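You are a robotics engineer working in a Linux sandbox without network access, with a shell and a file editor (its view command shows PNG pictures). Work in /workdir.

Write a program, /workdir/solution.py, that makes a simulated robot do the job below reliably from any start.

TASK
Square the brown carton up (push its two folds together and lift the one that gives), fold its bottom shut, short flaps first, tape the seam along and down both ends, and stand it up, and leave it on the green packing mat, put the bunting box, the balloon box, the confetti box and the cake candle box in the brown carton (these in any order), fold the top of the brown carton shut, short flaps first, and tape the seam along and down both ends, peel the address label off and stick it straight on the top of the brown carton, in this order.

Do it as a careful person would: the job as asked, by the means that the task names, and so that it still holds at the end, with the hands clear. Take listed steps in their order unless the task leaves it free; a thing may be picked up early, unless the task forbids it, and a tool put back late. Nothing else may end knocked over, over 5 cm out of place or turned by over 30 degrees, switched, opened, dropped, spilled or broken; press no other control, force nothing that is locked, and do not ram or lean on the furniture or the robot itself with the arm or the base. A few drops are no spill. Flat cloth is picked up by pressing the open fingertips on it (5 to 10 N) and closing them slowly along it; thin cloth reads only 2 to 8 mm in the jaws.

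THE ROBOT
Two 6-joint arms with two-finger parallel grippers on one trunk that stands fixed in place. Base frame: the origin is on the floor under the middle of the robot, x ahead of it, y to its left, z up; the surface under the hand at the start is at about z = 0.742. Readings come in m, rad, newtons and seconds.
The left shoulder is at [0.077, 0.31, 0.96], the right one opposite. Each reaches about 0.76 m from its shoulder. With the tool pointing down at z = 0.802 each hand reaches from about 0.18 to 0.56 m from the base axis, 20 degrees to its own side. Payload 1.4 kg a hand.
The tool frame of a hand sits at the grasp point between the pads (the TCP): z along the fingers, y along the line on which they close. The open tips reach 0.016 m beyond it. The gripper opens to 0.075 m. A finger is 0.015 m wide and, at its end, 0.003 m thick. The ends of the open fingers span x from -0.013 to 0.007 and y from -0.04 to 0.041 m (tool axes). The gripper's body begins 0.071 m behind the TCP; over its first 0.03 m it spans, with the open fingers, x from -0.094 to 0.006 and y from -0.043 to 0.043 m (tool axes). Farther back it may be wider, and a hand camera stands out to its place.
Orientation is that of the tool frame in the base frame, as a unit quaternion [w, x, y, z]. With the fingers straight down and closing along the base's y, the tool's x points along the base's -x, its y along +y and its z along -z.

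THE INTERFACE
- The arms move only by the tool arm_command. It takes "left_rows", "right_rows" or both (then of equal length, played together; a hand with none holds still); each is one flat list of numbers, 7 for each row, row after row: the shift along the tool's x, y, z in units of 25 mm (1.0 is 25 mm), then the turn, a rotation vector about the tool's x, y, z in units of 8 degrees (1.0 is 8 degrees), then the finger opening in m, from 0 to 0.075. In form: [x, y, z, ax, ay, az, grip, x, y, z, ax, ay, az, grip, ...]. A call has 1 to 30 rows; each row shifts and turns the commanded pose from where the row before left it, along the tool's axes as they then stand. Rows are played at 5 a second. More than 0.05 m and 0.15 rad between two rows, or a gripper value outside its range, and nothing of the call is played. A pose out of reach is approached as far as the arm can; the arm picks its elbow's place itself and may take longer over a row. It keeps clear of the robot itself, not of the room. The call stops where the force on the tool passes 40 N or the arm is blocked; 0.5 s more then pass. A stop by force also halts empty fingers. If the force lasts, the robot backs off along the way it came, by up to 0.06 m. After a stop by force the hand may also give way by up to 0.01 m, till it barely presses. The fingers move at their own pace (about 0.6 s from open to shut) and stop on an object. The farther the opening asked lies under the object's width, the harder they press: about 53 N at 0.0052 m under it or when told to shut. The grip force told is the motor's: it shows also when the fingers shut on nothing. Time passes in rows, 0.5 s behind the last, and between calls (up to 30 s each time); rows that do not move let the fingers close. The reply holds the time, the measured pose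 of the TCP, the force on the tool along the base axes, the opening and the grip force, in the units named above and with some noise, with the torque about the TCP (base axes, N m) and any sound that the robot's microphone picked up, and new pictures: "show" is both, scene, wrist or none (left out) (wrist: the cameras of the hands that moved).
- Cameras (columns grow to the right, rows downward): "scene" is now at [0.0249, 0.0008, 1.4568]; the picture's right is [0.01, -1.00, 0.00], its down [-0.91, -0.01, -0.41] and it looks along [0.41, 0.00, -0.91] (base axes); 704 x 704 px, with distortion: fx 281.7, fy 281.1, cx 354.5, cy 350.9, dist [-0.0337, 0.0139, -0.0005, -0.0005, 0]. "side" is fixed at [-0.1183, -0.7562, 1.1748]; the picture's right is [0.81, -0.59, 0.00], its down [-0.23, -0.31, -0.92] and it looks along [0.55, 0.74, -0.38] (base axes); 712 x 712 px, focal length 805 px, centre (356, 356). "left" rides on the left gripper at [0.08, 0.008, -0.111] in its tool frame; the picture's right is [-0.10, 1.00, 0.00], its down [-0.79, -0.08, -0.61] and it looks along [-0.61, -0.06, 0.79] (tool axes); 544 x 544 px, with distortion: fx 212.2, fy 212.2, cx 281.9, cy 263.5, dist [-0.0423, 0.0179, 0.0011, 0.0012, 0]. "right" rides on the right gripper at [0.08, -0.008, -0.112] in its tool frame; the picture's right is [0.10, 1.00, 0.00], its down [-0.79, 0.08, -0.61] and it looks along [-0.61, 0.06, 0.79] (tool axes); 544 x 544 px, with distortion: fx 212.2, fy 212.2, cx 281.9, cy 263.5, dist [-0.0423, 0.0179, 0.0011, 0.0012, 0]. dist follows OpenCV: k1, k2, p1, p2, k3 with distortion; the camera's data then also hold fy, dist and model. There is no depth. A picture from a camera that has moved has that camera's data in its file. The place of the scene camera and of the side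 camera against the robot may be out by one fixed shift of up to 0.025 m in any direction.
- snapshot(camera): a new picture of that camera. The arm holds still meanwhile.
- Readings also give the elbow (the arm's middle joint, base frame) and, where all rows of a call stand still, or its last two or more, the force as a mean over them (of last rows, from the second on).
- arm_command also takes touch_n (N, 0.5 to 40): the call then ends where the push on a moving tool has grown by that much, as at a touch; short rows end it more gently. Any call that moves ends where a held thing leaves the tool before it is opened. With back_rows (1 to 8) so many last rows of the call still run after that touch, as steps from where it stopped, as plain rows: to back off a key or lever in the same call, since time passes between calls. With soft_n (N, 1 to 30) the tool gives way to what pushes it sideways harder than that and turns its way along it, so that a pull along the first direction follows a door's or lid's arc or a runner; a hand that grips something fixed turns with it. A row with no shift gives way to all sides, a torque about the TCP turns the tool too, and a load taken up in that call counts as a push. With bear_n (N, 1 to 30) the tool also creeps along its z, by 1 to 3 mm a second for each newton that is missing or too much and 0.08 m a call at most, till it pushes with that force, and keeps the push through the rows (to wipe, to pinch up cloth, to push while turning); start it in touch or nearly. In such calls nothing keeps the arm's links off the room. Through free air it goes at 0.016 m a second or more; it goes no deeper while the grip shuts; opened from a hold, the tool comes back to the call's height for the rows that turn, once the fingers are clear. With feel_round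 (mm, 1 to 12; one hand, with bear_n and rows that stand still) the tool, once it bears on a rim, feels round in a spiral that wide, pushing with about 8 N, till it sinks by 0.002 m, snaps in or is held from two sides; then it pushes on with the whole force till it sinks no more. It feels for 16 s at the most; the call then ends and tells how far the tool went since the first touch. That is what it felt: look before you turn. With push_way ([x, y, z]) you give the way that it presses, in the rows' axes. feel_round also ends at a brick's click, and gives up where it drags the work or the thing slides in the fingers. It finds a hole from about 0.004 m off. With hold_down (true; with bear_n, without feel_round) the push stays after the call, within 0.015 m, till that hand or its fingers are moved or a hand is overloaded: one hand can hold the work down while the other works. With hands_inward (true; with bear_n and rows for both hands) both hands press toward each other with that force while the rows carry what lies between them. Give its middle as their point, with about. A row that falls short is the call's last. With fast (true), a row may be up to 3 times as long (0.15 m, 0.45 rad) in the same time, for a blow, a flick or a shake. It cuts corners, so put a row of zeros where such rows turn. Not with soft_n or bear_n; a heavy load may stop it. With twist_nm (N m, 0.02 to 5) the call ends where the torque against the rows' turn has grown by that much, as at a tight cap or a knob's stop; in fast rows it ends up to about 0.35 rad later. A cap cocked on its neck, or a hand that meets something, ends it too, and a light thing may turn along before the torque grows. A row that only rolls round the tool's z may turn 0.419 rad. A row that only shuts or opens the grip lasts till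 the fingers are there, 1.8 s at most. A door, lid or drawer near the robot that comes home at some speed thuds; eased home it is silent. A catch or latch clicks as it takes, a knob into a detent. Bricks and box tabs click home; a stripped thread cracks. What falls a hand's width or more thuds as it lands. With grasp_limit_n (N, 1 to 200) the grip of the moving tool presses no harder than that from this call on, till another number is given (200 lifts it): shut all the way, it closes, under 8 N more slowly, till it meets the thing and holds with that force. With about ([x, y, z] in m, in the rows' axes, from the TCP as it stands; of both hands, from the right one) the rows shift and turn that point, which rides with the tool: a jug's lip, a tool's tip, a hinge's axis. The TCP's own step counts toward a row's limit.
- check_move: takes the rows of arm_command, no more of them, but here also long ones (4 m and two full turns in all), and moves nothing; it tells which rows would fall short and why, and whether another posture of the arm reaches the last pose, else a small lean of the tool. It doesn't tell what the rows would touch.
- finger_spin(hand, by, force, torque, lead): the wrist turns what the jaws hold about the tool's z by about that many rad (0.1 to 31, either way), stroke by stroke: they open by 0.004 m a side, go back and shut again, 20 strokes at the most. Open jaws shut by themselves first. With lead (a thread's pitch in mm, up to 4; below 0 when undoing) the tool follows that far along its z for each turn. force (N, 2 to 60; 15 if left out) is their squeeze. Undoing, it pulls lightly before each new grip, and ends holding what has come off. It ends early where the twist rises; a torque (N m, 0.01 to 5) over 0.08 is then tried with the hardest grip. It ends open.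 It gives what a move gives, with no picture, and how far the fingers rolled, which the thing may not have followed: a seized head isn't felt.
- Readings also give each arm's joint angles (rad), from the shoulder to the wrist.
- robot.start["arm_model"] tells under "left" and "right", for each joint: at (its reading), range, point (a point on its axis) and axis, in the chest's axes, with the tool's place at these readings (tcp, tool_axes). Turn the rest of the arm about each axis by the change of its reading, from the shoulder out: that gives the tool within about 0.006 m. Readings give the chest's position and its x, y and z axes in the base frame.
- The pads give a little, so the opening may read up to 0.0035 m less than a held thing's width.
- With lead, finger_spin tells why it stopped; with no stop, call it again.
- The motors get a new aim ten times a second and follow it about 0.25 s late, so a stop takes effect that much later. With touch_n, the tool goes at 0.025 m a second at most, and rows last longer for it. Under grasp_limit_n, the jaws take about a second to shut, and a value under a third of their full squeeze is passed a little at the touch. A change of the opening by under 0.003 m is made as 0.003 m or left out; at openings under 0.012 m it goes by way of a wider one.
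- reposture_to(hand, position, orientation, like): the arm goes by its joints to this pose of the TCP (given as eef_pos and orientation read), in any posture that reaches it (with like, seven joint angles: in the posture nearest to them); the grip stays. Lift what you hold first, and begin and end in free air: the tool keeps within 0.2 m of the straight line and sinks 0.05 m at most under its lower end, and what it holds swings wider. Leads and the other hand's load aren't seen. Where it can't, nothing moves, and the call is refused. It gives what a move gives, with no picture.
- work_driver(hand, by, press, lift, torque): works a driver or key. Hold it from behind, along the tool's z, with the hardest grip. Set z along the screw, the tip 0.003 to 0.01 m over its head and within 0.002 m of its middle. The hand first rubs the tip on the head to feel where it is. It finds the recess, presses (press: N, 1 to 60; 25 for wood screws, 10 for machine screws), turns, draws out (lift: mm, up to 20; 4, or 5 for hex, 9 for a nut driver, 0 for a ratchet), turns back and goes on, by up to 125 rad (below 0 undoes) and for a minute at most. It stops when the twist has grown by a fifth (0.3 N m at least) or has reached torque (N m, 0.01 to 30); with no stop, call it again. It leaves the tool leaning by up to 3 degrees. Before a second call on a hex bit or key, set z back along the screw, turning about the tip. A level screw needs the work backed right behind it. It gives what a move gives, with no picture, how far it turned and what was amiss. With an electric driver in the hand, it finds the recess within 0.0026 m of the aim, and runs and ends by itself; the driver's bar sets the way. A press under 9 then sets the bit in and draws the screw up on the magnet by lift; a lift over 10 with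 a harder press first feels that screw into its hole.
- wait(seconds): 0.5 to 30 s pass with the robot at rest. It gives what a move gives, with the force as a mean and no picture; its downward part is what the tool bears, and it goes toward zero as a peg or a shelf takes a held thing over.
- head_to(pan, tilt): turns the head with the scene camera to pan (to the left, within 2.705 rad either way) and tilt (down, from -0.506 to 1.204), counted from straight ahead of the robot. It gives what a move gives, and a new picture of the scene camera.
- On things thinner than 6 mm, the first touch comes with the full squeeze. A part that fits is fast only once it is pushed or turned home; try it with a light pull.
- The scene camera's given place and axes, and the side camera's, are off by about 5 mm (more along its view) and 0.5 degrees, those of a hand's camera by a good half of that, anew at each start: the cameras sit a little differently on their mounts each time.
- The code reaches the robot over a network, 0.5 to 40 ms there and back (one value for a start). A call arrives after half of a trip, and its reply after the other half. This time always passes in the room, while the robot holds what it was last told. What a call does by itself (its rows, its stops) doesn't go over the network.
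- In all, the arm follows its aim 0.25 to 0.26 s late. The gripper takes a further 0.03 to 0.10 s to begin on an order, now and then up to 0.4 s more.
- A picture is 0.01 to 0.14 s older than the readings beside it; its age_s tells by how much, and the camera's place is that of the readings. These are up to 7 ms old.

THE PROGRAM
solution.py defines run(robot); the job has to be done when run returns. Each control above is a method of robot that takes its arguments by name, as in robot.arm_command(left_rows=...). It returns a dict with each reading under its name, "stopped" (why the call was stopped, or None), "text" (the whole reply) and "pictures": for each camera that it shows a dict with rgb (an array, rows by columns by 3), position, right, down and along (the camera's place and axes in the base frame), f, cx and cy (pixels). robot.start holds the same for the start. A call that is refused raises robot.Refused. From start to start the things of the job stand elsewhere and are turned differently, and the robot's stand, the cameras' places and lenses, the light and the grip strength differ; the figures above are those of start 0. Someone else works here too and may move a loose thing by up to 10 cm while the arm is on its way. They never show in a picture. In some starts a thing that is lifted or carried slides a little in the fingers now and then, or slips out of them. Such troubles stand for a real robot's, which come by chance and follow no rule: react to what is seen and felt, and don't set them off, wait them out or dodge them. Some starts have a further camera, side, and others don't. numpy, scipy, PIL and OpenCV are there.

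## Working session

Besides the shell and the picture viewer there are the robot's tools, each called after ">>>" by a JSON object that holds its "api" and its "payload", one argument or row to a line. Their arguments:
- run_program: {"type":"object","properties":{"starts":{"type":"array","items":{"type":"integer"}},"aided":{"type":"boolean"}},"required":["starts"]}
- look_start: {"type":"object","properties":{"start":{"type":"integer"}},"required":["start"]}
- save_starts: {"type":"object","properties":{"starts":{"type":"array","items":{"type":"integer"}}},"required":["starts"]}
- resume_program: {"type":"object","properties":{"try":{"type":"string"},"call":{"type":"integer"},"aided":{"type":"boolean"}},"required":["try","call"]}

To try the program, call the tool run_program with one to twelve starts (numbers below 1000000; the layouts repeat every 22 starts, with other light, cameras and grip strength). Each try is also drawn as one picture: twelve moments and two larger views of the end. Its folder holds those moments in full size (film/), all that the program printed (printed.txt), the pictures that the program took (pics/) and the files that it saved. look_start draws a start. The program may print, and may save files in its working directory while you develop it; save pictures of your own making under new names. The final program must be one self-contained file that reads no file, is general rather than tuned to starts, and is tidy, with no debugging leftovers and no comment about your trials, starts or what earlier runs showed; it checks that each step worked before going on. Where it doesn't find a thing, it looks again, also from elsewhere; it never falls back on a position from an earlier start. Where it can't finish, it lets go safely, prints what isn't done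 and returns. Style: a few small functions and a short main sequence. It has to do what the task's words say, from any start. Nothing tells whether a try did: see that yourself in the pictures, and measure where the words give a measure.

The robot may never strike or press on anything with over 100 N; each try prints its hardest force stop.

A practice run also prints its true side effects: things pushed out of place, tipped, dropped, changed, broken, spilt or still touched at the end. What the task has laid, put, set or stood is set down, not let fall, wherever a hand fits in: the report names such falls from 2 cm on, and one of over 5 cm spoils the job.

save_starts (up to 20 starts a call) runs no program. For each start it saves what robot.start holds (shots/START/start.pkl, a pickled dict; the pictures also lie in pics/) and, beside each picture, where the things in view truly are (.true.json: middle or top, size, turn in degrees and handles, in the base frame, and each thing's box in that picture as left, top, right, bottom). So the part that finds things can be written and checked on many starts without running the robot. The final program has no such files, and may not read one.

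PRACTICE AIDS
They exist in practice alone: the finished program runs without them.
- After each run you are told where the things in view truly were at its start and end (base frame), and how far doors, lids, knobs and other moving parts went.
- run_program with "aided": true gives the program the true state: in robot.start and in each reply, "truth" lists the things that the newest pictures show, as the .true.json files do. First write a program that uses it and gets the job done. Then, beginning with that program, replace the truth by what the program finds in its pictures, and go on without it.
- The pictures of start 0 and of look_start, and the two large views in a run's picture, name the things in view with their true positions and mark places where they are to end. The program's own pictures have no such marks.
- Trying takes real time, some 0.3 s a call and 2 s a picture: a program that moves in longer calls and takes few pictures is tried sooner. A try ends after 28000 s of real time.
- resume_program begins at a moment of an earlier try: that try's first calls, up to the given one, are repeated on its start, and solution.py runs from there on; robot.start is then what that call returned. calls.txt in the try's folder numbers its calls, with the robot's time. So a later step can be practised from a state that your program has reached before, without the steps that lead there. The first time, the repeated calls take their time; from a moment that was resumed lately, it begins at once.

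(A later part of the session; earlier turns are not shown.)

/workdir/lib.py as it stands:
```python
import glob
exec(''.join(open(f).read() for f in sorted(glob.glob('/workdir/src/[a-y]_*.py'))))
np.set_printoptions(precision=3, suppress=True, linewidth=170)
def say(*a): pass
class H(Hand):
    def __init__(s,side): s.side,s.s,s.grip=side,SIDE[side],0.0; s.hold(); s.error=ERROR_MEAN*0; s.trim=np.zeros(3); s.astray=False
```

```bash
cd /workdir; for s in 34 39 65; do echo "=== $s"; grep -v '^\[[0-9]*\] C\|guess d' runs/099_start$s/log.txt | head -50 | cut -c1-220; done; cat src/h_square.py | sed -n 1,75p
```

```text
=== 34
frame off [0.001 0.002 0.   ] side True
== cp 00 call 27
> set_aside bunting box
   wrist bunting box 0.96 best 0.96 at 0 open 0.075 [ 0. -0.  0.]
   refind bunting box False (np.float64(0.9057358797446704), array([0.496, 0.524, 0.755]))
== cp 01 call 46
> set_aside bunting box
   wrist bunting box 0.02 best 0.08 at 12 open 0.075 [-58.  53.   0.]
PRINT the bunting box has moved: looking again
!! trouble the bunting box has moved ['make_room', 'g', 'set_aside', 'take_box', 'reach_for']
   refind bunting box (np.float64(0.08816579993195728), array([0.496, 0.524, 0.755])) (np.float64(0.9105167778951733), array([0.55 , 0.58 , 0.755]))
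== cp 02 call 54
> set_aside bunting box
   wrist bunting box 0.97 best 0.97 at 0 open 0.075 [-0.  0.  0.]
PRINT the bunting box isn't in the fingers: looking again
!! trouble the bunting box isn't in the fingers ['make_room', 'g', 'set_aside', 'take_box', 'check_grip']
== cp 03 call 64
> set_aside bunting box
   wrist bunting box 0.87 best 0.98 at 4 open 0.075 [1. 5. 0.]
PRINT the bunting box isn't in the fingers: looking again
!! trouble the bunting box isn't in the fingers ['make_room', 'g', 'set_aside', 'take_box', 'check_grip']
== cp 04 call 75
> set_aside bunting box
   wrist bunting box 0.84 best 0.97 at 6 open 0.075 [1. 6. 0.]
PRINT the bunting box isn't in the fingers: looking again
!! trouble the bunting box isn't in the fingers ['make_room', 'g', 'set_aside', 'take_box', 'check_grip']
== cp 05 call 86
> set_aside bunting box
   wrist bunting box 0.84 best 0.98 at 6 open 0.075 [1. 6. 0.]
PRINT the bunting box isn't in the fingers: looking again
!! trouble the bunting box isn't in the fingers ['make_room', 'g', 'set_aside', 'take_box', 'check_grip']
== cp 06 call 97
> set_aside bunting box
   wrist bunting box 0.83 best 0.98 at 6 open 0.075 [1. 6. 0.]
PRINT the bunting box isn't in the fingers: looking again
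!! trouble the bunting box isn't in the fingers ['make_room', 'g', 'set_aside', 'take_box', 'check_grip']
== cp 07 call 108
> set_aside bunting box
   wrist bunting box 0.82 best 0.96 at 6 open 0.075 [-0.  7.  0.]
PRINT the bunting box isn't in the fingers: looking again
!! trouble the bunting box isn't in the fingers ['make_room', 'g', 'set_aside', 'take_box', 'check_grip']
== cp 08 call 121
> set_aside bunting box
   wrist bunting box 0.78 best 0.97 at 8 open 0.075 [-0.  7.  0.]
PRINT the bunting box isn't in the fingers: looking again
!! trouble the bunting box isn't in the fingers ['make_room', 'g', 'set_aside', 'take_box', 'check_grip']
== cp 09 call 132
> set_aside bunting box
   wrist bunting box 0.84 best 0.95 at 6 open 0.075 [-0.  6.  0.]
PRINT the bunting box isn't in the fingers: looking again
=== 39
frame off [-0.005 -0.     0.   ] side True
== cp 00 call 27
> set_aside cake candle box
   wrist cake candle box 0.09 best 0.16 at 12 open 0.075 [62. 23.  0.]
PRINT the cake candle box has moved: looking again
!! trouble the cake candle box has moved ['make_room', 'g', 'set_aside', 'take_box', 'reach_for']
   refind cake candle box (np.float64(0.11224345522465806), array([0.371, 0.361, 0.751])) (np.float64(0.8976246369315244), array([0.433, 0.392, 0.751]))
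== cp 01 call 35
> set_aside bunting box
   wrist bunting box 0.88 best 0.94 at -2 open 0.075 [-2. -0.  0.]
PRINT the bunting box isn't in the fingers: looking again
!! trouble the bunting box isn't in the fingers ['make_room', 'g', 'set_aside', 'take_box', 'check_grip']
== cp 02 call 45
> set_aside bunting box
   wrist bunting box 0.81 best 0.94 at -6 open 0.075 [-2. -3.  0.]
PRINT the bunting box isn't in the fingers: looking again
!! trouble the bunting box isn't in the fingers ['make_room', 'g', 'set_aside', 'take_box', 'check_grip']
== cp 03 call 55
> set_aside bunting box
   wrist bunting box 0.91 best 0.93 at -2 open 0.075 [-1. -3.  0.]
PRINT the bunting box isn't in the fingers: looking again
!! trouble the bunting box isn't in the fingers ['make_room', 'g', 'set_aside', 'take_box', 'check_grip']
== cp 04 call 66
> set_aside bunting box
   wrist bunting box 0.77 best 0.97 at -6 open 0.075 [-1. -3.  0.]
PRINT the bunting box isn't in the fingers: looking again
!! trouble the bunting box isn't in the fingers ['make_room', 'g', 'set_aside', 'take_box', 'check_grip']
== cp 05 call 76
> set_aside bunting box
   wrist bunting box 0.81 best 0.95 at -6 open 0.075 [-1. -3.  0.]
PRINT the bunting box isn't in the fingers: looking again
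!! trouble the bunting box isn't in the fingers ['make_room', 'g', 'set_aside', 'take_box', 'check_grip']
== cp 06 call 86
> set_aside bunting box
   wrist bunting box 0.88 best 0.96 at -4 open 0.075 [-1. -4.  0.]
PRINT the bunting box isn't in the fingers: looking again
!! trouble the bunting box isn't in the fingers ['make_room', 'g', 'set_aside', 'take_box', 'check_grip']
== cp 07 call 97
> set_aside bunting box
   wrist bunting box 0.76 best 0.95 at -6 open 0.075 [-1. -4.  0.]
PRINT the bunting box isn't in the fingers: looking again
!! trouble the bunting box isn't in the fingers ['make_room', 'g', 'set_aside', 'take_box', 'check_grip']
== cp 08 call 107
> set_aside bunting box
   wrist bunting box 0.79 best 0.96 at -6 open 0.075 [-1. -2.  0.]
PRINT the bunting box isn't in the fingers: looking again
!! trouble the bunting box isn't in the fingers ['make_room', 'g', 'set_aside', 'take_box', 'check_grip']
== cp 09 call 117
> set_aside bunting box
   wrist bunting box 0.91 best 0.96 at -2 open 0.075 [-1. -2.  0.]
=== 65
frame off [-0.005 -0.003  0.   ] side True
== cp 00 call 27
> set_aside cake candle box
   wrist cake candle box 0.09 best 0.16 at -12 open 0.075 [ 61. -25.   0.]
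PRINT the cake candle box has moved: looking again
!! trouble the cake candle box has moved ['make_room', 'g', 'set_aside', 'take_box', 'reach_for']
   projected 0.0010
   projected 0.0173
   refind cake candle box (np.float64(0.12567657713190405), array([0.525, 0.406, 0.751])) (np.float64(0.855339886704432), array([0.508, 0.342, 0.751]))
== cp 01 call 36
> set_aside cake candle box
   wrist cake candle box 0.94 best 0.97 at -2 open 0.075 [ 1. -1.  0.]
PRINT the cake candle box isn't in the fingers: looking again
!! trouble the cake candle box isn't in the fingers ['make_room', 'g', 'set_aside', 'take_box', 'check_grip']
   refind cake candle box (np.float64(0.2344207435062718), array([0.508, 0.342, 0.751])) (np.float64(0.8994843333166451), array([0.546, 0.357, 0.751]))
== cp 02 call 48
> set_aside cake candle box
PRINT there is no room for the left hand: looking again
!! trouble there is no room for the left hand ['make_room', 'g', 'set_aside', 'choose']
== cp 03 call 50
> set_aside cake candle box
PRINT there is no room for the left hand: looking again
!! trouble there is no room for the left hand ['make_room', 'g', 'set_aside', 'choose']
== cp 04 call 52
> set_aside cake candle box
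PRINT there is no room for the left hand: looking again
!! trouble there is no room for the left hand ['make_room', 'g', 'set_aside', 'choose']
== cp 05 call 54
> set_aside cake candle box
PRINT there is no room for the left hand: looking again
!! trouble there is no room for the left hand ['make_room', 'g', 'set_aside', 'choose']
== cp 06 call 56
> set_aside cake candle box
PRINT there is no room for the left hand: looking again
!! trouble there is no room for the left hand ['make_room', 'g', 'set_aside', 'choose']
== cp 07 call 58
> set_aside cake candle box
PRINT there is no room for the left hand: looking again
!! trouble there is no room for the left hand ['make_room', 'g', 'set_aside', 'choose']
== cp 08 call 60
> set_aside cake candle box
PRINT there is no room for the left hand: looking again
!! trouble there is no room for the left hand ['make_room', 'g', 'set_aside', 'choose']
== cp 09 call 62
> set_aside cake candle box
PRINT there is no room for the left hand: looking again
!! trouble there is no room for the left hand ['make_room', 'g', 'set_aside', 'choose']
== cp 10 call 64
> set_aside cake candle box
PRINT there is no room for the left hand: looking again


# ---------------------------------------------------------------- squaring the carton up

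def raise_flap(rig, carton):
    """Slip a fingertip between the two layers and bend the upper flap up, to bare the lower one."""
    u, v, _ = carton.R.T
    yaw, things = bearing(v) / DEG, list(rig.things.values())

    def lift(R):
        arc = [pushing(low_tip(carton.spot(0.085, -0.0365 - FLAP * np.cos(a), 0.003 + FLAP * np.sin(a)), R, OPEN),
                       5 * (np.cos(a) * Z + np.sin(a) * v) * (a > 0)) for a in np.linspace(0, 60, 7) * DEG]
        return [low_tip(carton.spot(0.085, along, 0.003), R, OPEN) for along in (-0.137, -0.12)] + arc

    def plan(hand, holder):
        path = choose(hand, [lift(lean(yaw - hand.s * turn, pitch, camera * hand.s)) for camera in (90, -90) for pitch in (38, 32, 45)
                             for turn in (10, 0, 20, -10, 30, -20, 40, 50, 60, 70)], things, enough=0.02)
        holds = [[tips(carton.spot(0.09 - holder.s * 0.055, -0.02, 0.01), R)]
                 for R in leanings(holder, carton.middle, turns=(20, 40, 60, 0, 80), pitches=(60, 50, 45))]
        return hand, path, holder, choose(holder, [way * len(path) for way in holds], things, bodies(hand, path), enough=0.015)[0]

    hands = rig.hands[::-1] if yaw > -15 else rig.hands
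    try:
        hand, path, holder, hold = plan(*hands)
    except Failed:
        hand, path, holder, hold = plan(*hands[::-1])
    rig.travel(holder, raised(hold, 0.03), carton.blocks())
    rig.travel(hand, raised(path[0], 0.03), carton.blocks())
    confirm(rig, carton)
    rig.move({holder: [hold, pushing(hold, -16 * Z)], hand: [raised(path[0], 0.008)]}, speed=0.08)
    for height in (0, 0.0016, -0.0016, 0.0032):
        rig.settle({hand: raised(path[0], height)}, within=0.0007)
        rig.move({hand: [raised(path[1], height)]}, speed=0.03, rest=1)
        if hand.force @ v > -7:
            break
    else:
        raise Failed("the fingertip finds no gap under the flap")
    rig.move({hand: [raised(pose, height) for pose in path[2:]]}, speed=0.07, rest=1)
    rig.move({hand: [(path[-1][0] - 0.04 * v + 0.02 * Z, *path[-1][1:3])], holder: [hold, raised(hold, 0.06)]}, speed=0.1)
    return carton.but(flaps={**carton.flaps, ("back", BOTTOM): -32 * DEG})


def shift(rig, carton, goal):
    """Draw the lying carton over the mat, by its raised flap, to lie like goal."""
    along, flap = np.clip((carton.middle - carton.wall("back").p) @ carton.seam, -0.05, 0.05), ("back", BOTTOM)
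    bent = {**carton.flaps, flap: min(carton.flaps[flap], -42 * DEG)}
    steps = turning(carton.but(flaps=bent), goal.but(flaps=bent), 0, carton.middle[2] + 0.012)
    lead(rig, *take_flap(rig, [carton, *steps[1:]], *flap, rig.hands, lambda hand: [(along, 0.056, swing) for swing in (0, 20, -20, 40, -40, 60, -60)],
                         carton.flaps[flap] - bent[flap]))
    return goal


def upend(rig, carton, goal):
    """Stand the lying carton up like goal, by the upper one of the flaps that point toward the robot."""
    name, steps = carton.facing(Z), turning(carton, goal, 90 * DEG, rig.mat[2] + 0.17)
    dip = max(0.0, carton.flaps[name, goal.upper] + 28 * DEG)
    lead(rig, *take_flap(rig, steps[:1] + steps[1 + int(dip / 0.2):], name, goal.upper, rig.hands,
                         lambda hand: [(hand.s * (LONG / 2 - 0.02), 0.045, swing) for swing in (80, 65, 95, 50) if dip < 0.15]
                         + [(hand.s * along, 0.058, swing) for along in (0.03, 0) for swing in (45, 55, 35)], dip))
    return goal


def fold_walls(rig, carton, angle):
    """Hold the lower layer down, push the free fold toward the other and lift it along its arc up to angle."""
    left, right = rig.hands
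    (u, v, _), things = carton.R.T, list(rig.things.values())
    flat = carton.skew < 20 * DEG
    pins = [tips(carton.spot(0.074 if flat else -0.035, -0.098, 0.001), lean(bearing(v) / DEG - turn, 38, 90))
            for turn in ((15, 10, 20) if flat else (5, 15, 25))]
    before, pin = choose(left, [[backed(pin, 0.055), pin] for pin in pins], things, enough=0.015)
    way_in = [(pin[0] - 0.032 * v + 0.014 * Z, *pin[1:])] * (not flat) + [raised(pin, 0.005), pin]

    def on_wall(a, R, off=0.0):
        along, out = u * np.cos(a) + Z * np.sin(a), u * np.sin(a) - Z * np.cos(a)
        return tips(carton.spot(LONG / 2, 0, 0) + along * 0.135 + out * (0.006 + off), R)
```

```bash
cd /workdir; cat k18.py; cat /tmp/cp.py; cat dg.sh; cat ed.py; cat /tmp/cl.py
```

```text
from scan import *
import pickle,sys,traceback,time
from multiprocessing import Pool
LAY=pickle.load(open('LAY.pkl','rb')); lib.head_view=lambda r:0; lib.shows_tape=lambda *a:True; lib.shows_label=lambda v,l:(l.p[2]>0.83)==lib.LAB[0]; lib.LAB=[0]; _pe=lib.peel; lib.peel=lambda *a:(_pe(*a),lib.LAB.__setitem__(0,1)); lib.see=lambda rig,c,*a,**k:c; lib.confirm=lambda *a:0; lib.check_grip=lambda *a:0; lib.reach_for=lambda rig,h,n,p,b:(rig.travel(h,raised(p,0.06),b),np.zeros(3))[1]
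Dry.routes='-r' in sys.argv
_sd=lib.set_down
def sd(rig,h,p,b): rig.last=p; _sd(rig,h,p,b)
lib.set_down=sd
def one(i):
    lib.LAB[0]=0; d=LAY[i]; rig=Dry(d['mat']); rig.things={k:(lib.Feeder if k=="feeder" else Block)(*b) if k!="gun" else lib.Gun(*b[:2]) for k,b in d['things'].items()}; rig.gun_home=rig.things['gun']; rig.stowed={}; rig.troubled=rig.peels=0; c=Carton(*d['carton']); out=[]; t0=time.time()
    for what,(st,n) in lib.STAGES.items():
        NOTES.clear(); k=0
        try:
            while (e:=st(rig,c)) is not None:
                c=e; k+=1; assert k<n,what
                for h in rig.hands: park(rig,h,c)
                for nm in BOXES:
                    if nm not in rig.things and nm not in rig.stowed: p,R=rig.last[:2]; rig.things[nm]=Block(V(*p[:2],0.74+BOXES[nm][2]/2),rot(bearing(cross(R[:,1],Z))*Z),BOXES[nm]/2)
        except Failed as e: out.append('FAIL %s: %s %s %s'%(what,e,[f.name for f in traceback.extract_tb(sys.exc_info()[2])][2:],NOTES[-1:])); break
        bad=[(round(v*1000),t.split(' ')[0]) for v,t in NOTES if v<0.002 and 'label' not in what and not('closing' in what and t.startswith('r:blk') and v>-0.007) and v>-0.5]
        out.append('%d'%k+(' %s'%bad if bad else ''))
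    return '%d %s %.0fs '%(i,d['mat'][:2],time.time()-t0)+'; '.join(out)
with Pool(2) as p:
    for r in p.imap(one,[int(a) for a in sys.argv[1:] if a[0]!='-'] or range(22)): print(r,flush=True)
import sys,pickle
sys.path.insert(0,'/workdir')
import os; os.makedirs('/tmp/dry',exist_ok=True); os.chdir('/tmp/dry')
G={}; exec(compile(open('/workdir/solution.py').read(),'solution.py','exec'),G); globals().update(G)
def load(path):
    class R: start={'clock':1}; Refused=ValueError
    return G['restore'](R(),'/workdir/'+path)[0]
#!/bin/bash
# digest of logs
for d in "$@"; do echo "== $d"; grep -E '^>|!!|Failed|Error|gun:|strip|   label|stop:' $d/log.txt | cut -c1-170 | awk '/^>/{printf "%s ", $2; next} {print ""; print}' | grep -v '^$'; echo; done
def sub(f,a,b,n=1):
    f='/workdir/src/'+f if '/' not in f else f
    s=open(f).read(); assert a in s,(f,a); open(f,'w').write(s.replace(a,b) if n==0 else s.replace(a,b,n))
def between(f,a,b,new):
    "replace from the start of a up to the start of b"
    f='/workdir/src/'+f if '/' not in f else f
    s=open(f).read(); i=s.index(a); j=s.index(b,i) if b else len(s); open(f,'w').write(s[:i]+new+s[j:])
MAIN=__name__=='__main__'; exec(open('/tmp/cp.py').read())
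import glob,re
def points_before_tape(run):
    L=open(run+'/log.txt').read().split('\n'); out=[]; cp=None
    for i,l in enumerate(L):
        if l.startswith('== cp'): cp=l.split()[2]
        if l.startswith('> tape'):
            j=i+1
            while j<len(L) and not L[j].startswith('== cp'): j+=1
            seg='\n'.join(L[i:j]); m=re.search(r'(\w+) hand out of reach.*other arm',seg)
            out.append((cp,m and m[1],'leant' in seg))
    return out
class Stop(Exception): pass
def dry(rig):
    def play(tracks,**o):
        for h,t in tracks.items(): h.aim=t[-1][0]; h.grip=h.opening=t[-1][1]; h.reading=h.aim
    rig.play=play
    def move(paths,**o):
        G['_move'](rig,paths,**o)
        for h,p in paths.items(): h.reading=h.to_reading(p[-1][:2])
    rig.move=move
    def travel(h,goal,blocks=()): h.aim=h.command(goal); h.reading=h.to_reading(goal[:2]); h.grip=goal[2]
    rig.travel=travel; rig.settle=lambda poses,**k: move({h:[p] for h,p in poses.items()})
    rig.grip=lambda h,o,**k: 0.022
G['reach_for']=lambda *a:np.zeros(3); G['red_in_hand']=lambda r:np.ones(1,bool); G['gun_log']=G['tell']=lambda *a,**k:0
def names(n,hand):
    k=len(FINGER)*2
    return 'finger' if n<k else 'palm%d'%(n-k) if n<k+len(PALM) else ['w5','w4','w3','elbow','f1','f3','f5','f7','f8'][n-k-len(PALM)] if n<k+len(PALM)+9 else 'gun'
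def closest(a,b):
    D=np.linalg.norm(a[:,None,:3]-b[None,:,:3],axis=2)-a[:,None,3]-b[None,:,3]; i,j=np.unravel_index(D.argmin(),D.shape); return '%3.0f %s/%s'%(D.min()*1000,names(i,0),names(j,0))
def states(pattern):
  for run in sorted(glob.glob(pattern)):
    for cp,bad,leant in points_before_tape(run):
        try: rig=load(run[9:]+'/cp_%s.pkl'%cp)
        except Exception as e: continue
        vars(rig).setdefault('peels',0); dry(rig); c=rig.carton
        c=c.but(skew=88*DEG,flaps={**c.flaps,**{(w,c.upper):90*DEG for w in WALLS}}); rig.carton=c
        rig.left.reading=rig.left.aim=tips(c.top,lean(bearing(c.seam)/DEG-180,30))[:2]
        yield run,cp,bad,leant,rig,c
if MAIN:
  _hd=G['hold_down']
  for run,cp,bad,leant,rig,c in states('/workdir/runs/09[09]_start*'):
        def hd(rig,carton,spots,poses):
            r=_hd(rig,carton,spots,poses); L,R=rig.left,rig.right; n=len(poses)//2
            la=balls('left',L.aim); ra=[balls('right',p[:2]) for p in poses[n:]]
            z=r[0][1][:,2]
            _print(run[-11:],cp,'B' if c.upper<0 else 'T',c.middle[:2],'%.0f'%(bearing(c.seam)/DEG),'yaw %.0f pitch %.0f along %.0f'%(bearing(z)/DEG,-np.arcsin(z[2])/DEG,1000*(r[0][0]+z*TIP-c.top)@c.seam),'| true',closest(L.body(r[0]),np.vstack(bodies(R,poses[:n]))),'| aim0',closest(la,ra[0]),'aims',closest(la,np.vstack(ra)),bad or '',leant or '')
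            raise Stop
        G['hold_down']=hd
        try: G['tape'](rig,c,0.003)
        except Stop: pass
        except Failed as e: _print(run,cp,e)
```

```bash
cd /workdir; grep -h "stop:" runs/09*_start*/log.txt | sed 's/\[[0-9]*\]//' | sort | uniq -c | sort -rn | head; grep -n "hold_down" src/*.py; cat scan.py | head -60
```

```text
      3     stop: stopped in row 3 (right hand): the held thing left the tool; the commanded pose is now the measured one
      2     stop: stopped in row 1 (right hand): the held thing left the tool; the commanded pose is now the measured one
      1     stop: stopped in row 5 (right hand): the held thing left the tool; the commanded pose is now the measured one
      1     stop: stopped in row 4 (right hand): the force on the tool passed its limit at 53 N (the readings are from after the stop); the commanded pose is now the me
      1     stop: stopped in row 4 (right hand): the force on the tool passed its limit at 49 N (the readings are from after the stop); the commanded pose is now the me
      1     stop: stopped in row 22 (right hand): the held thing left the tool; the commanded pose is now the measured one
      1     stop: stopped in row 2 (right hand): the held thing left the tool; the commanded pose is now the measured one
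      1     stop: stopped in row 19 (right hand): the held thing left the tool; the commanded pose is now the measured one
      1     stop: stopped in row 17 (right hand): the held thing left the tool; the commanded pose is now the measured one
      1     stop: stopped in row 11 (right hand): the force on the tool passed its limit at 42 N (the readings are from after the stop); the commanded pose is now the m
src/g_handle.py:61:def hold_down(rig, carton, spots, poses):
src/j_gun.py:134:    release = hold_down(rig, carton, [along * s - 0.055 * away for along in (0, -0.03)], finish + [right.command(pose) for pose in finish])
"dev: kinematic feasibility of the steps"
import lib
from lib import *
NOTES=[]
def _say(*a):
    if a[0].strip() in('choose',): NOTES.append((float(a[2]),a[1][0]+':'+str(a[-1]).split(',')[0]))
    if a[0].strip() in('stow',): NOTES.append((float(a[2]),str(a[3]).split(',')[0]+'|'+a[5].split(',')[0]))
lib.say=_say; lib.tell=lambda *a,**k:None; lib.gun_log=lib.tell; lib.NAMES=(); lib.red_in_hand=lambda r:np.ones(1,bool)
src=open('/workdir/src/z_dev.py').read(); exec(src[src.index('def why('):src.index('_move=Rig')],lib.__dict__)
class Dry(Rig):
    routes=False
    def __init__(s,mat):
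        s.left,s.right=s.hands=[H('left'),H('right')]; s.mat=V(*mat); s.things={}; s.heard=set(); s.strips={BOTTOM:3,TOP:3}; s.whole_strip=True
        for h in s.hands: h.aim=h.reading=parked(h); h.opening=0.003; h.force=np.zeros(3)
    def play(s,tracks,**o):
        for h,t in tracks.items(): h.aim=h.reading=t[-1][0]; h.grip=h.opening=t[-1][1]
    def move(s,paths,**o):
        Rig.move(s,paths,**o)
        for h,p in paths.items(): h.force=-p[-1][3][:3] if len(p[-1])>3 else 0*Z; h.reading=p[-1][:2]
    def travel(s,h,goal,blocks=()):
        if s.routes: return Rig.travel(s,h,goal,blocks)
        if h.room(goal[:2])<0: raise Failed('travel goal')
        h.aim=h.reading=goal[:2]; h.grip=goal[2]
    def grip(s,h,o,**k): h.grip=o; return {35:0.003,200:0.022}.get(k.get('grasp_limit_n'),o)
    def settle(s,poses,**k): s.move({h:[p] for h,p in poses.items()})
_ch=lib.choose_hand
def choose_hand(rig,ways,blocks,hands,enough=0.025):
    n=len(NOTES)
    try: return _ch(rig,ways,blocks,hands,enough)
    finally: del NOTES[n:]
lib.choose_hand=choose_hand
def trial(f):
    NOTES.clear()
    try: f()
    except Failed as e: return '   X %-14s'%(min(NOTES)[1].split()[0] if NOTES and min(NOTES)[0]<-0.01 else str(e)[2:16])
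    m=min(NOTES+[(0.01,'')]); return '%4d %-14s'%(m[0]*1000,(m[1].split() or [''])[0][:14] if m[0]<0.006 else '')
def stand(x,y,psi,end):
    c=Carton(V(0,0,0),LYING,90*DEG)
    if end==TOP:
        for w in WALLS: c.flaps[w,BOTTOM]=90*DEG
    else: c.flaps['back',BOTTOM]=-31*DEG
    return c.placed(V(x,y,0.8685 if end==BOTTOM else 0.794),standing(psi*DEG,end))
def table(title,f,xs,ys):
    from multiprocessing import Pool
    global _f; _f=f
    with Pool(os.cpu_count()) as p: r=p.map(_one,[(x,y) for x in xs for y in ys])
    print('##',title,' y=',ys)
    for n,x in enumerate(xs): print('%.3f'%x,*r[n*len(ys):(n+1)*len(ys)])
import os
def _one(a): return trial(lambda:_f(*a))
```

```bash
cd /workdir; cat src/i_flaps.py; sed -n 75,146p src/h_square.py
```

```text
# ---------------------------------------------------------------- folding the flaps

def standing(heading, end):
    """The axes of a carton that stands with this end up and its seam along heading."""
    u = -level(heading)
    return np.column_stack([u, end * Z, cross(u, end * Z)])


def on_flap(carton, name, angle, R, aside, radius=0.055, off=0.0):
    """The pose in which the shut fingertips hold this upper flap at angle, from outside."""
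    crease, out, inward = carton.on_flap(name, carton.upper, angle)
    torque = np.clip(0.5 * (angle - carton.flaps[name, carton.upper]), 0, 0.27) * (off == 0)
    return pushing(tips(crease + aside + out * radius - inward * (BOARD / 2 + 0.003 + off), R), inward * torque / radius)


def spread(rig, carton):
    """Bend both long flaps outward at once, so that they leave room for the boxes and the short flaps."""
    s, right, shares = carton.seam, rig.right, np.linspace(0, 1, 6)
    near, far = (carton.flaps[name, carton.upper] * (1 - shares) - last * DEG * shares for name, last in ((carton.near, 33), (carton.far, 36)))
    left, bend = take_flap(rig, [carton.folded(carton.near, a) for a in [*near, *near[-2:-5:-1]]], carton.near, carton.upper, [rig.left],
                           lambda hand: [(along, 0.058, swing) for along in (0.05, 0.06) for swing in (45, 35, 55, 25)])

    def push(R, along):
        def at(a, off):
            crease, out, inward = carton.on_flap(carton.far, carton.upper, a)
            return pushing(tips(crease + along * s + out * 0.06 + inward * (BOARD / 2 + 0.003 + off), R), inward * max(-8, 30 * (a - far[0])))
        return [raised(at(far[0], 0.02), 0.04)[:3], at(far[0], 0.02), *[at(a, 0) for a in far]]

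    path = choose(right, [push(lean(bearing(s) / DEG - 90 + turn, pitch), along) for along in (0, -0.03) for turn in (0, 20) for pitch in (45, 55, 35)],
                  [carton.flap(name, carton.upper) for name in WALLS if name != carton.far], bodies(left, bend[:1] * 2 + bend[:6]), enough=0.012)
    answers = [pushing(pose, other[3] * (-1, -1, 0.6)) for pose, other in zip(bend[1:6], path[3:])]
    rig.travel(right, path[0], carton.blocks())
    rig.move({right: path[1:3]}, speed=0.08)
    rig.move({left: answers, right: path[3:]}, speed=0.06, turn=0.5, rest=3)
    tell(rig, 'spread')  # DEV
    rig.move({left: bend[6:-1], right: [pose[:3] for pose in path[-2:-5:-1]]}, speed=0.08, turn=0.5)
    rig.move({right: path[1::-1]}, speed=0.1)
    lead(rig, left, bend[-2:])
    return carton.folded(carton.near, -12 * DEG).folded(carton.far, -12 * DEG)


def stroke(rig, carton, hand, last, insets, hold, lever):
    """Push this hand's short flap in up to the angle last, at one of these distances from the near wall.

    The fingertips rub along the flap so that they draw the walls square for it.
    The other hand, in the pose hold, answers the level part of the push lever times over."""
    s, square, holder = carton.seam, carton.but(skew=90 * DEG), rig.other(hand)
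    name, yaw = carton.facing(hand.s * s), bearing(-hand.s * s) / DEG
    blocks = [*rig.things.values(), *[square.flap(wall, carton.upper) for wall in ("front", "back")]]
    first = carton.flaps[name, carton.upper]
    lagging = (carton.wall(carton.far).p - carton.wall(carton.near).p) @ s * hand.s > 0
    radii = (0.056, 0.056, 0.064, 0.052) if lagging else (0.06, 0.06, 0.054, 0.052)

    def arc(turn, steepest, inset):
        def at(now, a, off=0.0):
            across = now.wall(name).R[:, 0] * np.sign(now.wall(name).R[0, 0])
            R = lean(yaw + hand.s * turn, np.interp(a / DEG, (70, 120), (35, steepest)))
            return on_flap(now, name, a, R, across * (inset - WIDE / 2), np.interp(a / DEG, (0, 60, 90, 112), radii), off)
        return [at(carton, first, 0.025), at(carton, first, 0.001), *[at(square, a) for a in np.linspace(first + 0.15, last, 9)]]

    path = choose(hand, [arc(*way) for way in product((0, 15, 30), (58, 50), insets)], blocks, [holder.body(holder.pose)], enough=0.006)
    rig.travel(hand, path[0][:3], carton.blocks())
    rig.settle({hand: path[0][:3]}, within=0.002)
    answers = [pushing(hold, hold[3] - lever * pose[3] * (1, 1, 0) * (pose[3] @ s * hand.s < 0)) for pose in path[1:]]
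    rig.move({hand: path[1:], holder: answers}, speed=0.06, turn=0.5, rest=1)
    rig.move({hand: [pose[:3] for pose in path[-2:-7:-1]] + [backed(raised(path[-6], 0.015), 0.04)], holder: [hold]}, speed=0.12)
    return carton.folded(name, min(last - 29 * DEG, 72 * DEG))


def fold_right(rig, carton):
    """Fold the right short flap while the left hand holds the near flap.

    A first stroke creases it close to the held corner, where the push can't shear the walls."""
    left, hold = take_near_flap(rig, [carton], [rig.left])
    carton = stroke(rig, carton, rig.right, 55 * DEG, (0.035, 0.043), pushing(hold[0], -2 * Z), 1)
    carton = stroke(rig, carton, rig.right, 120 * DEG, (0.075, 0.09), pushing(hold[0], -2 * Z), 1)
    lead(rig, left, hold)
    return carton


def fold_left(rig, carton):
    """Fold the left short flap, while the right hand straddles its wall and holds its flap down in the carton, which locks it square.

    On its way down, the right hand drags the walls square against the left one, so that its flap's corner passes the far wall."""
    s, right = carton.seam, rig.right
    crease = carton.on_flap(carton.facing(-s), carton.upper)[0] + 0.03 * cross(Z, s)

    def straddle(R):
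        way = [tips(crease + along * s + height * Z, R, 0.056) for along, height in ((0.009, 0.048), (0.009, 0.026), (0.013, 0.006), (0.013, -0.008))]
        return [*way, pushing(tips(crease + 0.023 * s - 0.026 * Z, R, 0.05), -5 * Z)]

    path = choose(right, [straddle(lean(bearing(s) / DEG - 90, pitch)) for pitch in (85, 75, 95, 67)],
                  [carton.flap(wall, carton.upper) for wall in ("front", "back")], enough=0.006)
    left, hold = take_near_flap(rig, [carton], [rig.left])
    rig.travel(right, path[0], carton.blocks())
    rig.settle({right: path[0]}, within=0.002)
    for drag in (np.interp(carton.skew / DEG, (84, 88), (5.5, 3)) + V(0, 1.5, -1.5))[:, None] * s:
        rig.move({right: [path[1], pushing(path[2], drag), pushing(path[3], drag)], left: [hold[0], pushing(hold[0], -drag)]}, speed=0.04, rest=1)
        say('   straddle', '%.0f' % ((right.pose[0] - path[3][0])[2] * 1000), right.force, left.force)  # DEV
        tell(rig, 'dragged')  # DEV
        if right.pose[0][2] < path[3][0][2] + 0.009:
            break
    else:
        raise Failed("the right flap doesn't go down")
    rig.move({right: path[-1:], left: hold[:1]}, speed=0.06)
    lead(rig, left, hold)
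    tell(rig, 'braced')  # DEV
    carton = stroke(rig, carton, rig.left, 120 * DEG, (0.06, 0.075), path[-1], 1.4)
    rig.move({right: [path[3], path[0]]}, speed=0.1)
    return carton


def tuck(rig, carton):
    """Hold both short flaps down with the open right hand, and crease the near flap over them."""
    s, right = carton.seam, rig.right
    steps = [carton.folded(carton.near, a) for a in np.r_[np.linspace(carton.flaps[carton.near, carton.upper], 70 * DEG, 7), 42 * DEG]]
    left, fold = take_flap(rig, steps, carton.near, carton.upper, [rig.left],
                           lambda hand: [(LONG / 2 - 0.02, 0.056, swing) for swing in (85, 75, 95)])

    def press(beyond, pitch):
        spot, R = carton.middle + (TALL - BOARD) / 2 * Z + beyond * cross(s, Z), lean(bearing(s) / DEG - 90, pitch)
        return [tips(spot + 0.05 * Z, R, OPEN), pushing(tips(spot - 0.003 * Z, R, OPEN), -3.5 * Z)]

    path = choose(right, [press(*way) for way in product((0.03, 0.025, 0.02), (76, 72, 68, 65, 61, 58))],
                  [step.flap(wall, carton.upper) for step in steps for wall in ("front", "back")], bodies(left, fold[-3:-2]), enough=0.009)
    rig.travel(right, path[0], carton.blocks())
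    rig.settle({right: path[0]})
    rig.move({right: path[1:]}, speed=0.05, rest=1)
    tell(rig, 'pressed')  # DEV
    rig.move({left: fold[:-2]}, speed=0.08, turn=0.4, rest=10)
    tell(rig, 'tucked')  # DEV
    rig.move({right: path[:1]}, speed=0.1)
    lead(rig, left, fold[-2:])
    return steps[-1]


def fold_long(rig, carton):
    """Shut the near flap and then the far one, and leave the left hand's fingers on the two of them."""
    left, right = rig.hands
    s, things = carton.seam, list(rig.things.values())
    yaw = bearing(s) / DEG

    def arc(name, R, along):
        start = carton.flaps[name, carton.upper]
        return [on_flap(carton, name, start, R, along * s, 0.06, off=0.025)] + [
            on_flap(carton, name, a, R, along * s, 0.06) for a in np.linspace(start, 90 * DEG, int(4 - start / 0.3) + 5)]

    hook = choose(left, [arc(carton.far, lean(yaw - 180 + turn, pitch), LONG / 2 - 0.025)
                         for turn in (0, 10, 20) for pitch in (30, 22)], things)
    push = choose(right, [arc(carton.near, lean(yaw - 90 + turn, pitch), along)
                          for along in (0.0, -0.02) for turn in (25, 40, 10) for pitch in (50, 60)], things, bodies(left, hook), enough=0.012)
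    rig.travel(right, push[0][:3], carton.blocks())
    rig.move({right: push[1:] + [pushing(push[-1], -16 * Z)]}, speed=0.06, rest=1)
    carton = carton.folded(carton.near, 90 * DEG)
    rig.travel(left, hook[0][:3], carton.blocks())
    rig.move({left: hook[1:]}, speed=0.06, rest=1)
    tell(rig, 'long in')  # DEV
    hold = tips(carton.middle + (TALL / 2 + 0.005) * Z + (LONG / 2 - 0.025) * s, hook[0][1], 0.034)
    rig.move({left: [raised(hold, 0.003), pushing(hold, -12 * Z)]}, speed=0.02, rest=2)
    rig.move({right: [backed(push[-1], 0.06)]}, speed=0.1)
    return carton.but(skew=88 * DEG, flaps={**carton.flaps, **{(wall, carton.upper): 90 * DEG for wall in WALLS}})
        return tips(carton.spot(LONG / 2, 0, 0) + along * 0.135 + out * (0.006 + off), R)

    def arc(R):
        angles = np.linspace(max(carton.skew, 8 * DEG), angle, 12)
        if flat:
            start = [tips(carton.spot(0.275, 0, -0.0005), R), pushing(tips(carton.spot(0.249, 0, -0.0005), R), -4 * u)]
        else:
            start = [(on_wall(carton.skew, R, 0.01)[0] + distance * u, R, 0.0) for distance in (0.04, 0)]
        return start + [pushing(on_wall(a, R), 3.5 * (Z * np.cos(a) - u * np.sin(a))) for a in angles]

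    path = choose(right, [arc(rot(Z * turn * DEG) @ frame(-Z * np.sin(pitch * DEG) - u * np.cos(pitch * DEG), -v))
                          for pitch in ((50, 45) if flat else (35, 40)) for turn in (0, -20, -40)], things, bodies(left, [pin]))
    rig.travel(right, raised(path[0], 0.02), carton.blocks())
    rig.travel(left, before, carton.blocks())
    rig.move({left: [*way_in, pushing(pin, -15 * Z + 3 * v)]}, speed=0.08)
    rig.settle({right: path[0]})
    rig.move({right: path[1:]}, speed=0.07, rest=1)
    tell(rig, 'folded')  # DEV
    back = np.linspace(angle, max(angle - 72 * DEG, 15 * DEG), 7)
    rig.move({right: [on_wall(a, path[0][1]) for a in back] + [(on_wall(back[-1], path[0][1])[0] + 0.05 * u, path[0][1])]}, speed=0.1)
    rig.move({left: [*way_in[::-1], before]}, speed=0.1)
    return carton.but(skew=angle - 57 * DEG)


def squeeze(rig, steps, spot):
    """Take the carton through the steps between two fingertips that press on its end walls, at this spot from its middle."""
    carton, things = steps[0], list(rig.things.values())

    def pressing(hand, share, turn, pitch):
        way = []
        for step in steps:
            inward = -hand.s * step.seam
            p = step.middle + step.R @ carton.R.T @ spot - inward * (LONG / 2 + BOARD + 0.002)
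            z = lean(bearing(inward) / DEG + np.clip(hand.s * turn + share * (90 - bearing(step.seam) / DEG), -45, 45), pitch)[:, 2]
            way.append(pushing(tips(p, frame(z, hand.s * unit(cross(z, inward)) - 0.5 * inward)), 13 * inward + 0.5 * Z))
        return [(way[0][0] - 0.03 * unit(way[0][3]), *way[0][1:3]), *way, (way[-1][0] - 0.03 * unit(way[-1][3]), *way[-1][1:3])]

    def along(first, last, **options):
        rig.move({hand: path[first:last] for hand, path in paths.items()}, speed=0.05, **options)
        if max(hand.force @ unit(path[last - 1][3]) for hand, path in paths.items()) > -5:
            raise Failed("the carton isn't between the hands")

    paths = {hand: choose(hand, [pressing(hand, *way) for way in product((0, 0.5, 1), (22, 28, 16), (25, 32, 45))], things) for hand in rig.hands}
    for hand in rig.hands:
        rig.travel(hand, paths[hand][0], carton.blocks())
    rig.settle({hand: path[0] for hand, path in paths.items()}, within=0.002)
    confirm(rig, carton)
    rig.move({hand: [path[1][:3]] for hand, path in paths.items()}, speed=0.05)
    along(1, 2, rest=1)
    tell(rig, 'squeezed')  # DEV
    along(2, 3, rest=3)
    tell(rig, 'hanging')  # DEV
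    along(3, len(steps) + 1, rest=1)
    tell(rig, 'down')  # DEV
    rig.move({hand: [path[-2][:3], path[-1]] for hand, path in paths.items()}, speed=0.05)
    return steps[-1]


def carry(rig, carton, goal):
    """Move the shut carton to stand like goal."""
    return squeeze(rig, turning(carton, goal, 0, carton.middle[2] + 0.003), 0.015 * Z)


def lay_over(rig, carton, goal):
    """Lay the carton, which stands on its open flaps, on its far wall like goal.

    Held near its upper near edge, it hangs aslant, and comes down on that wall."""
    edge = goal.flap(goal.facing(-Z), TOP)
    edge = edge.p + edge.R[:, 1] * FLAP / 2
    steps = [goal.placed(edge + rot(-a * goal.seam) @ (goal.middle - edge) + lift * Z, rot(-a * goal.seam) @ goal.R)
             for a, lift in zip(V(40, 40, 30, 20, 10, 0) * DEG, (0.015, 0, 0, 0, 0, 0))]
    return squeeze(rig, [carton, *steps], 0.048 * cross(Z, carton.seam) + 0.027 * Z)
```

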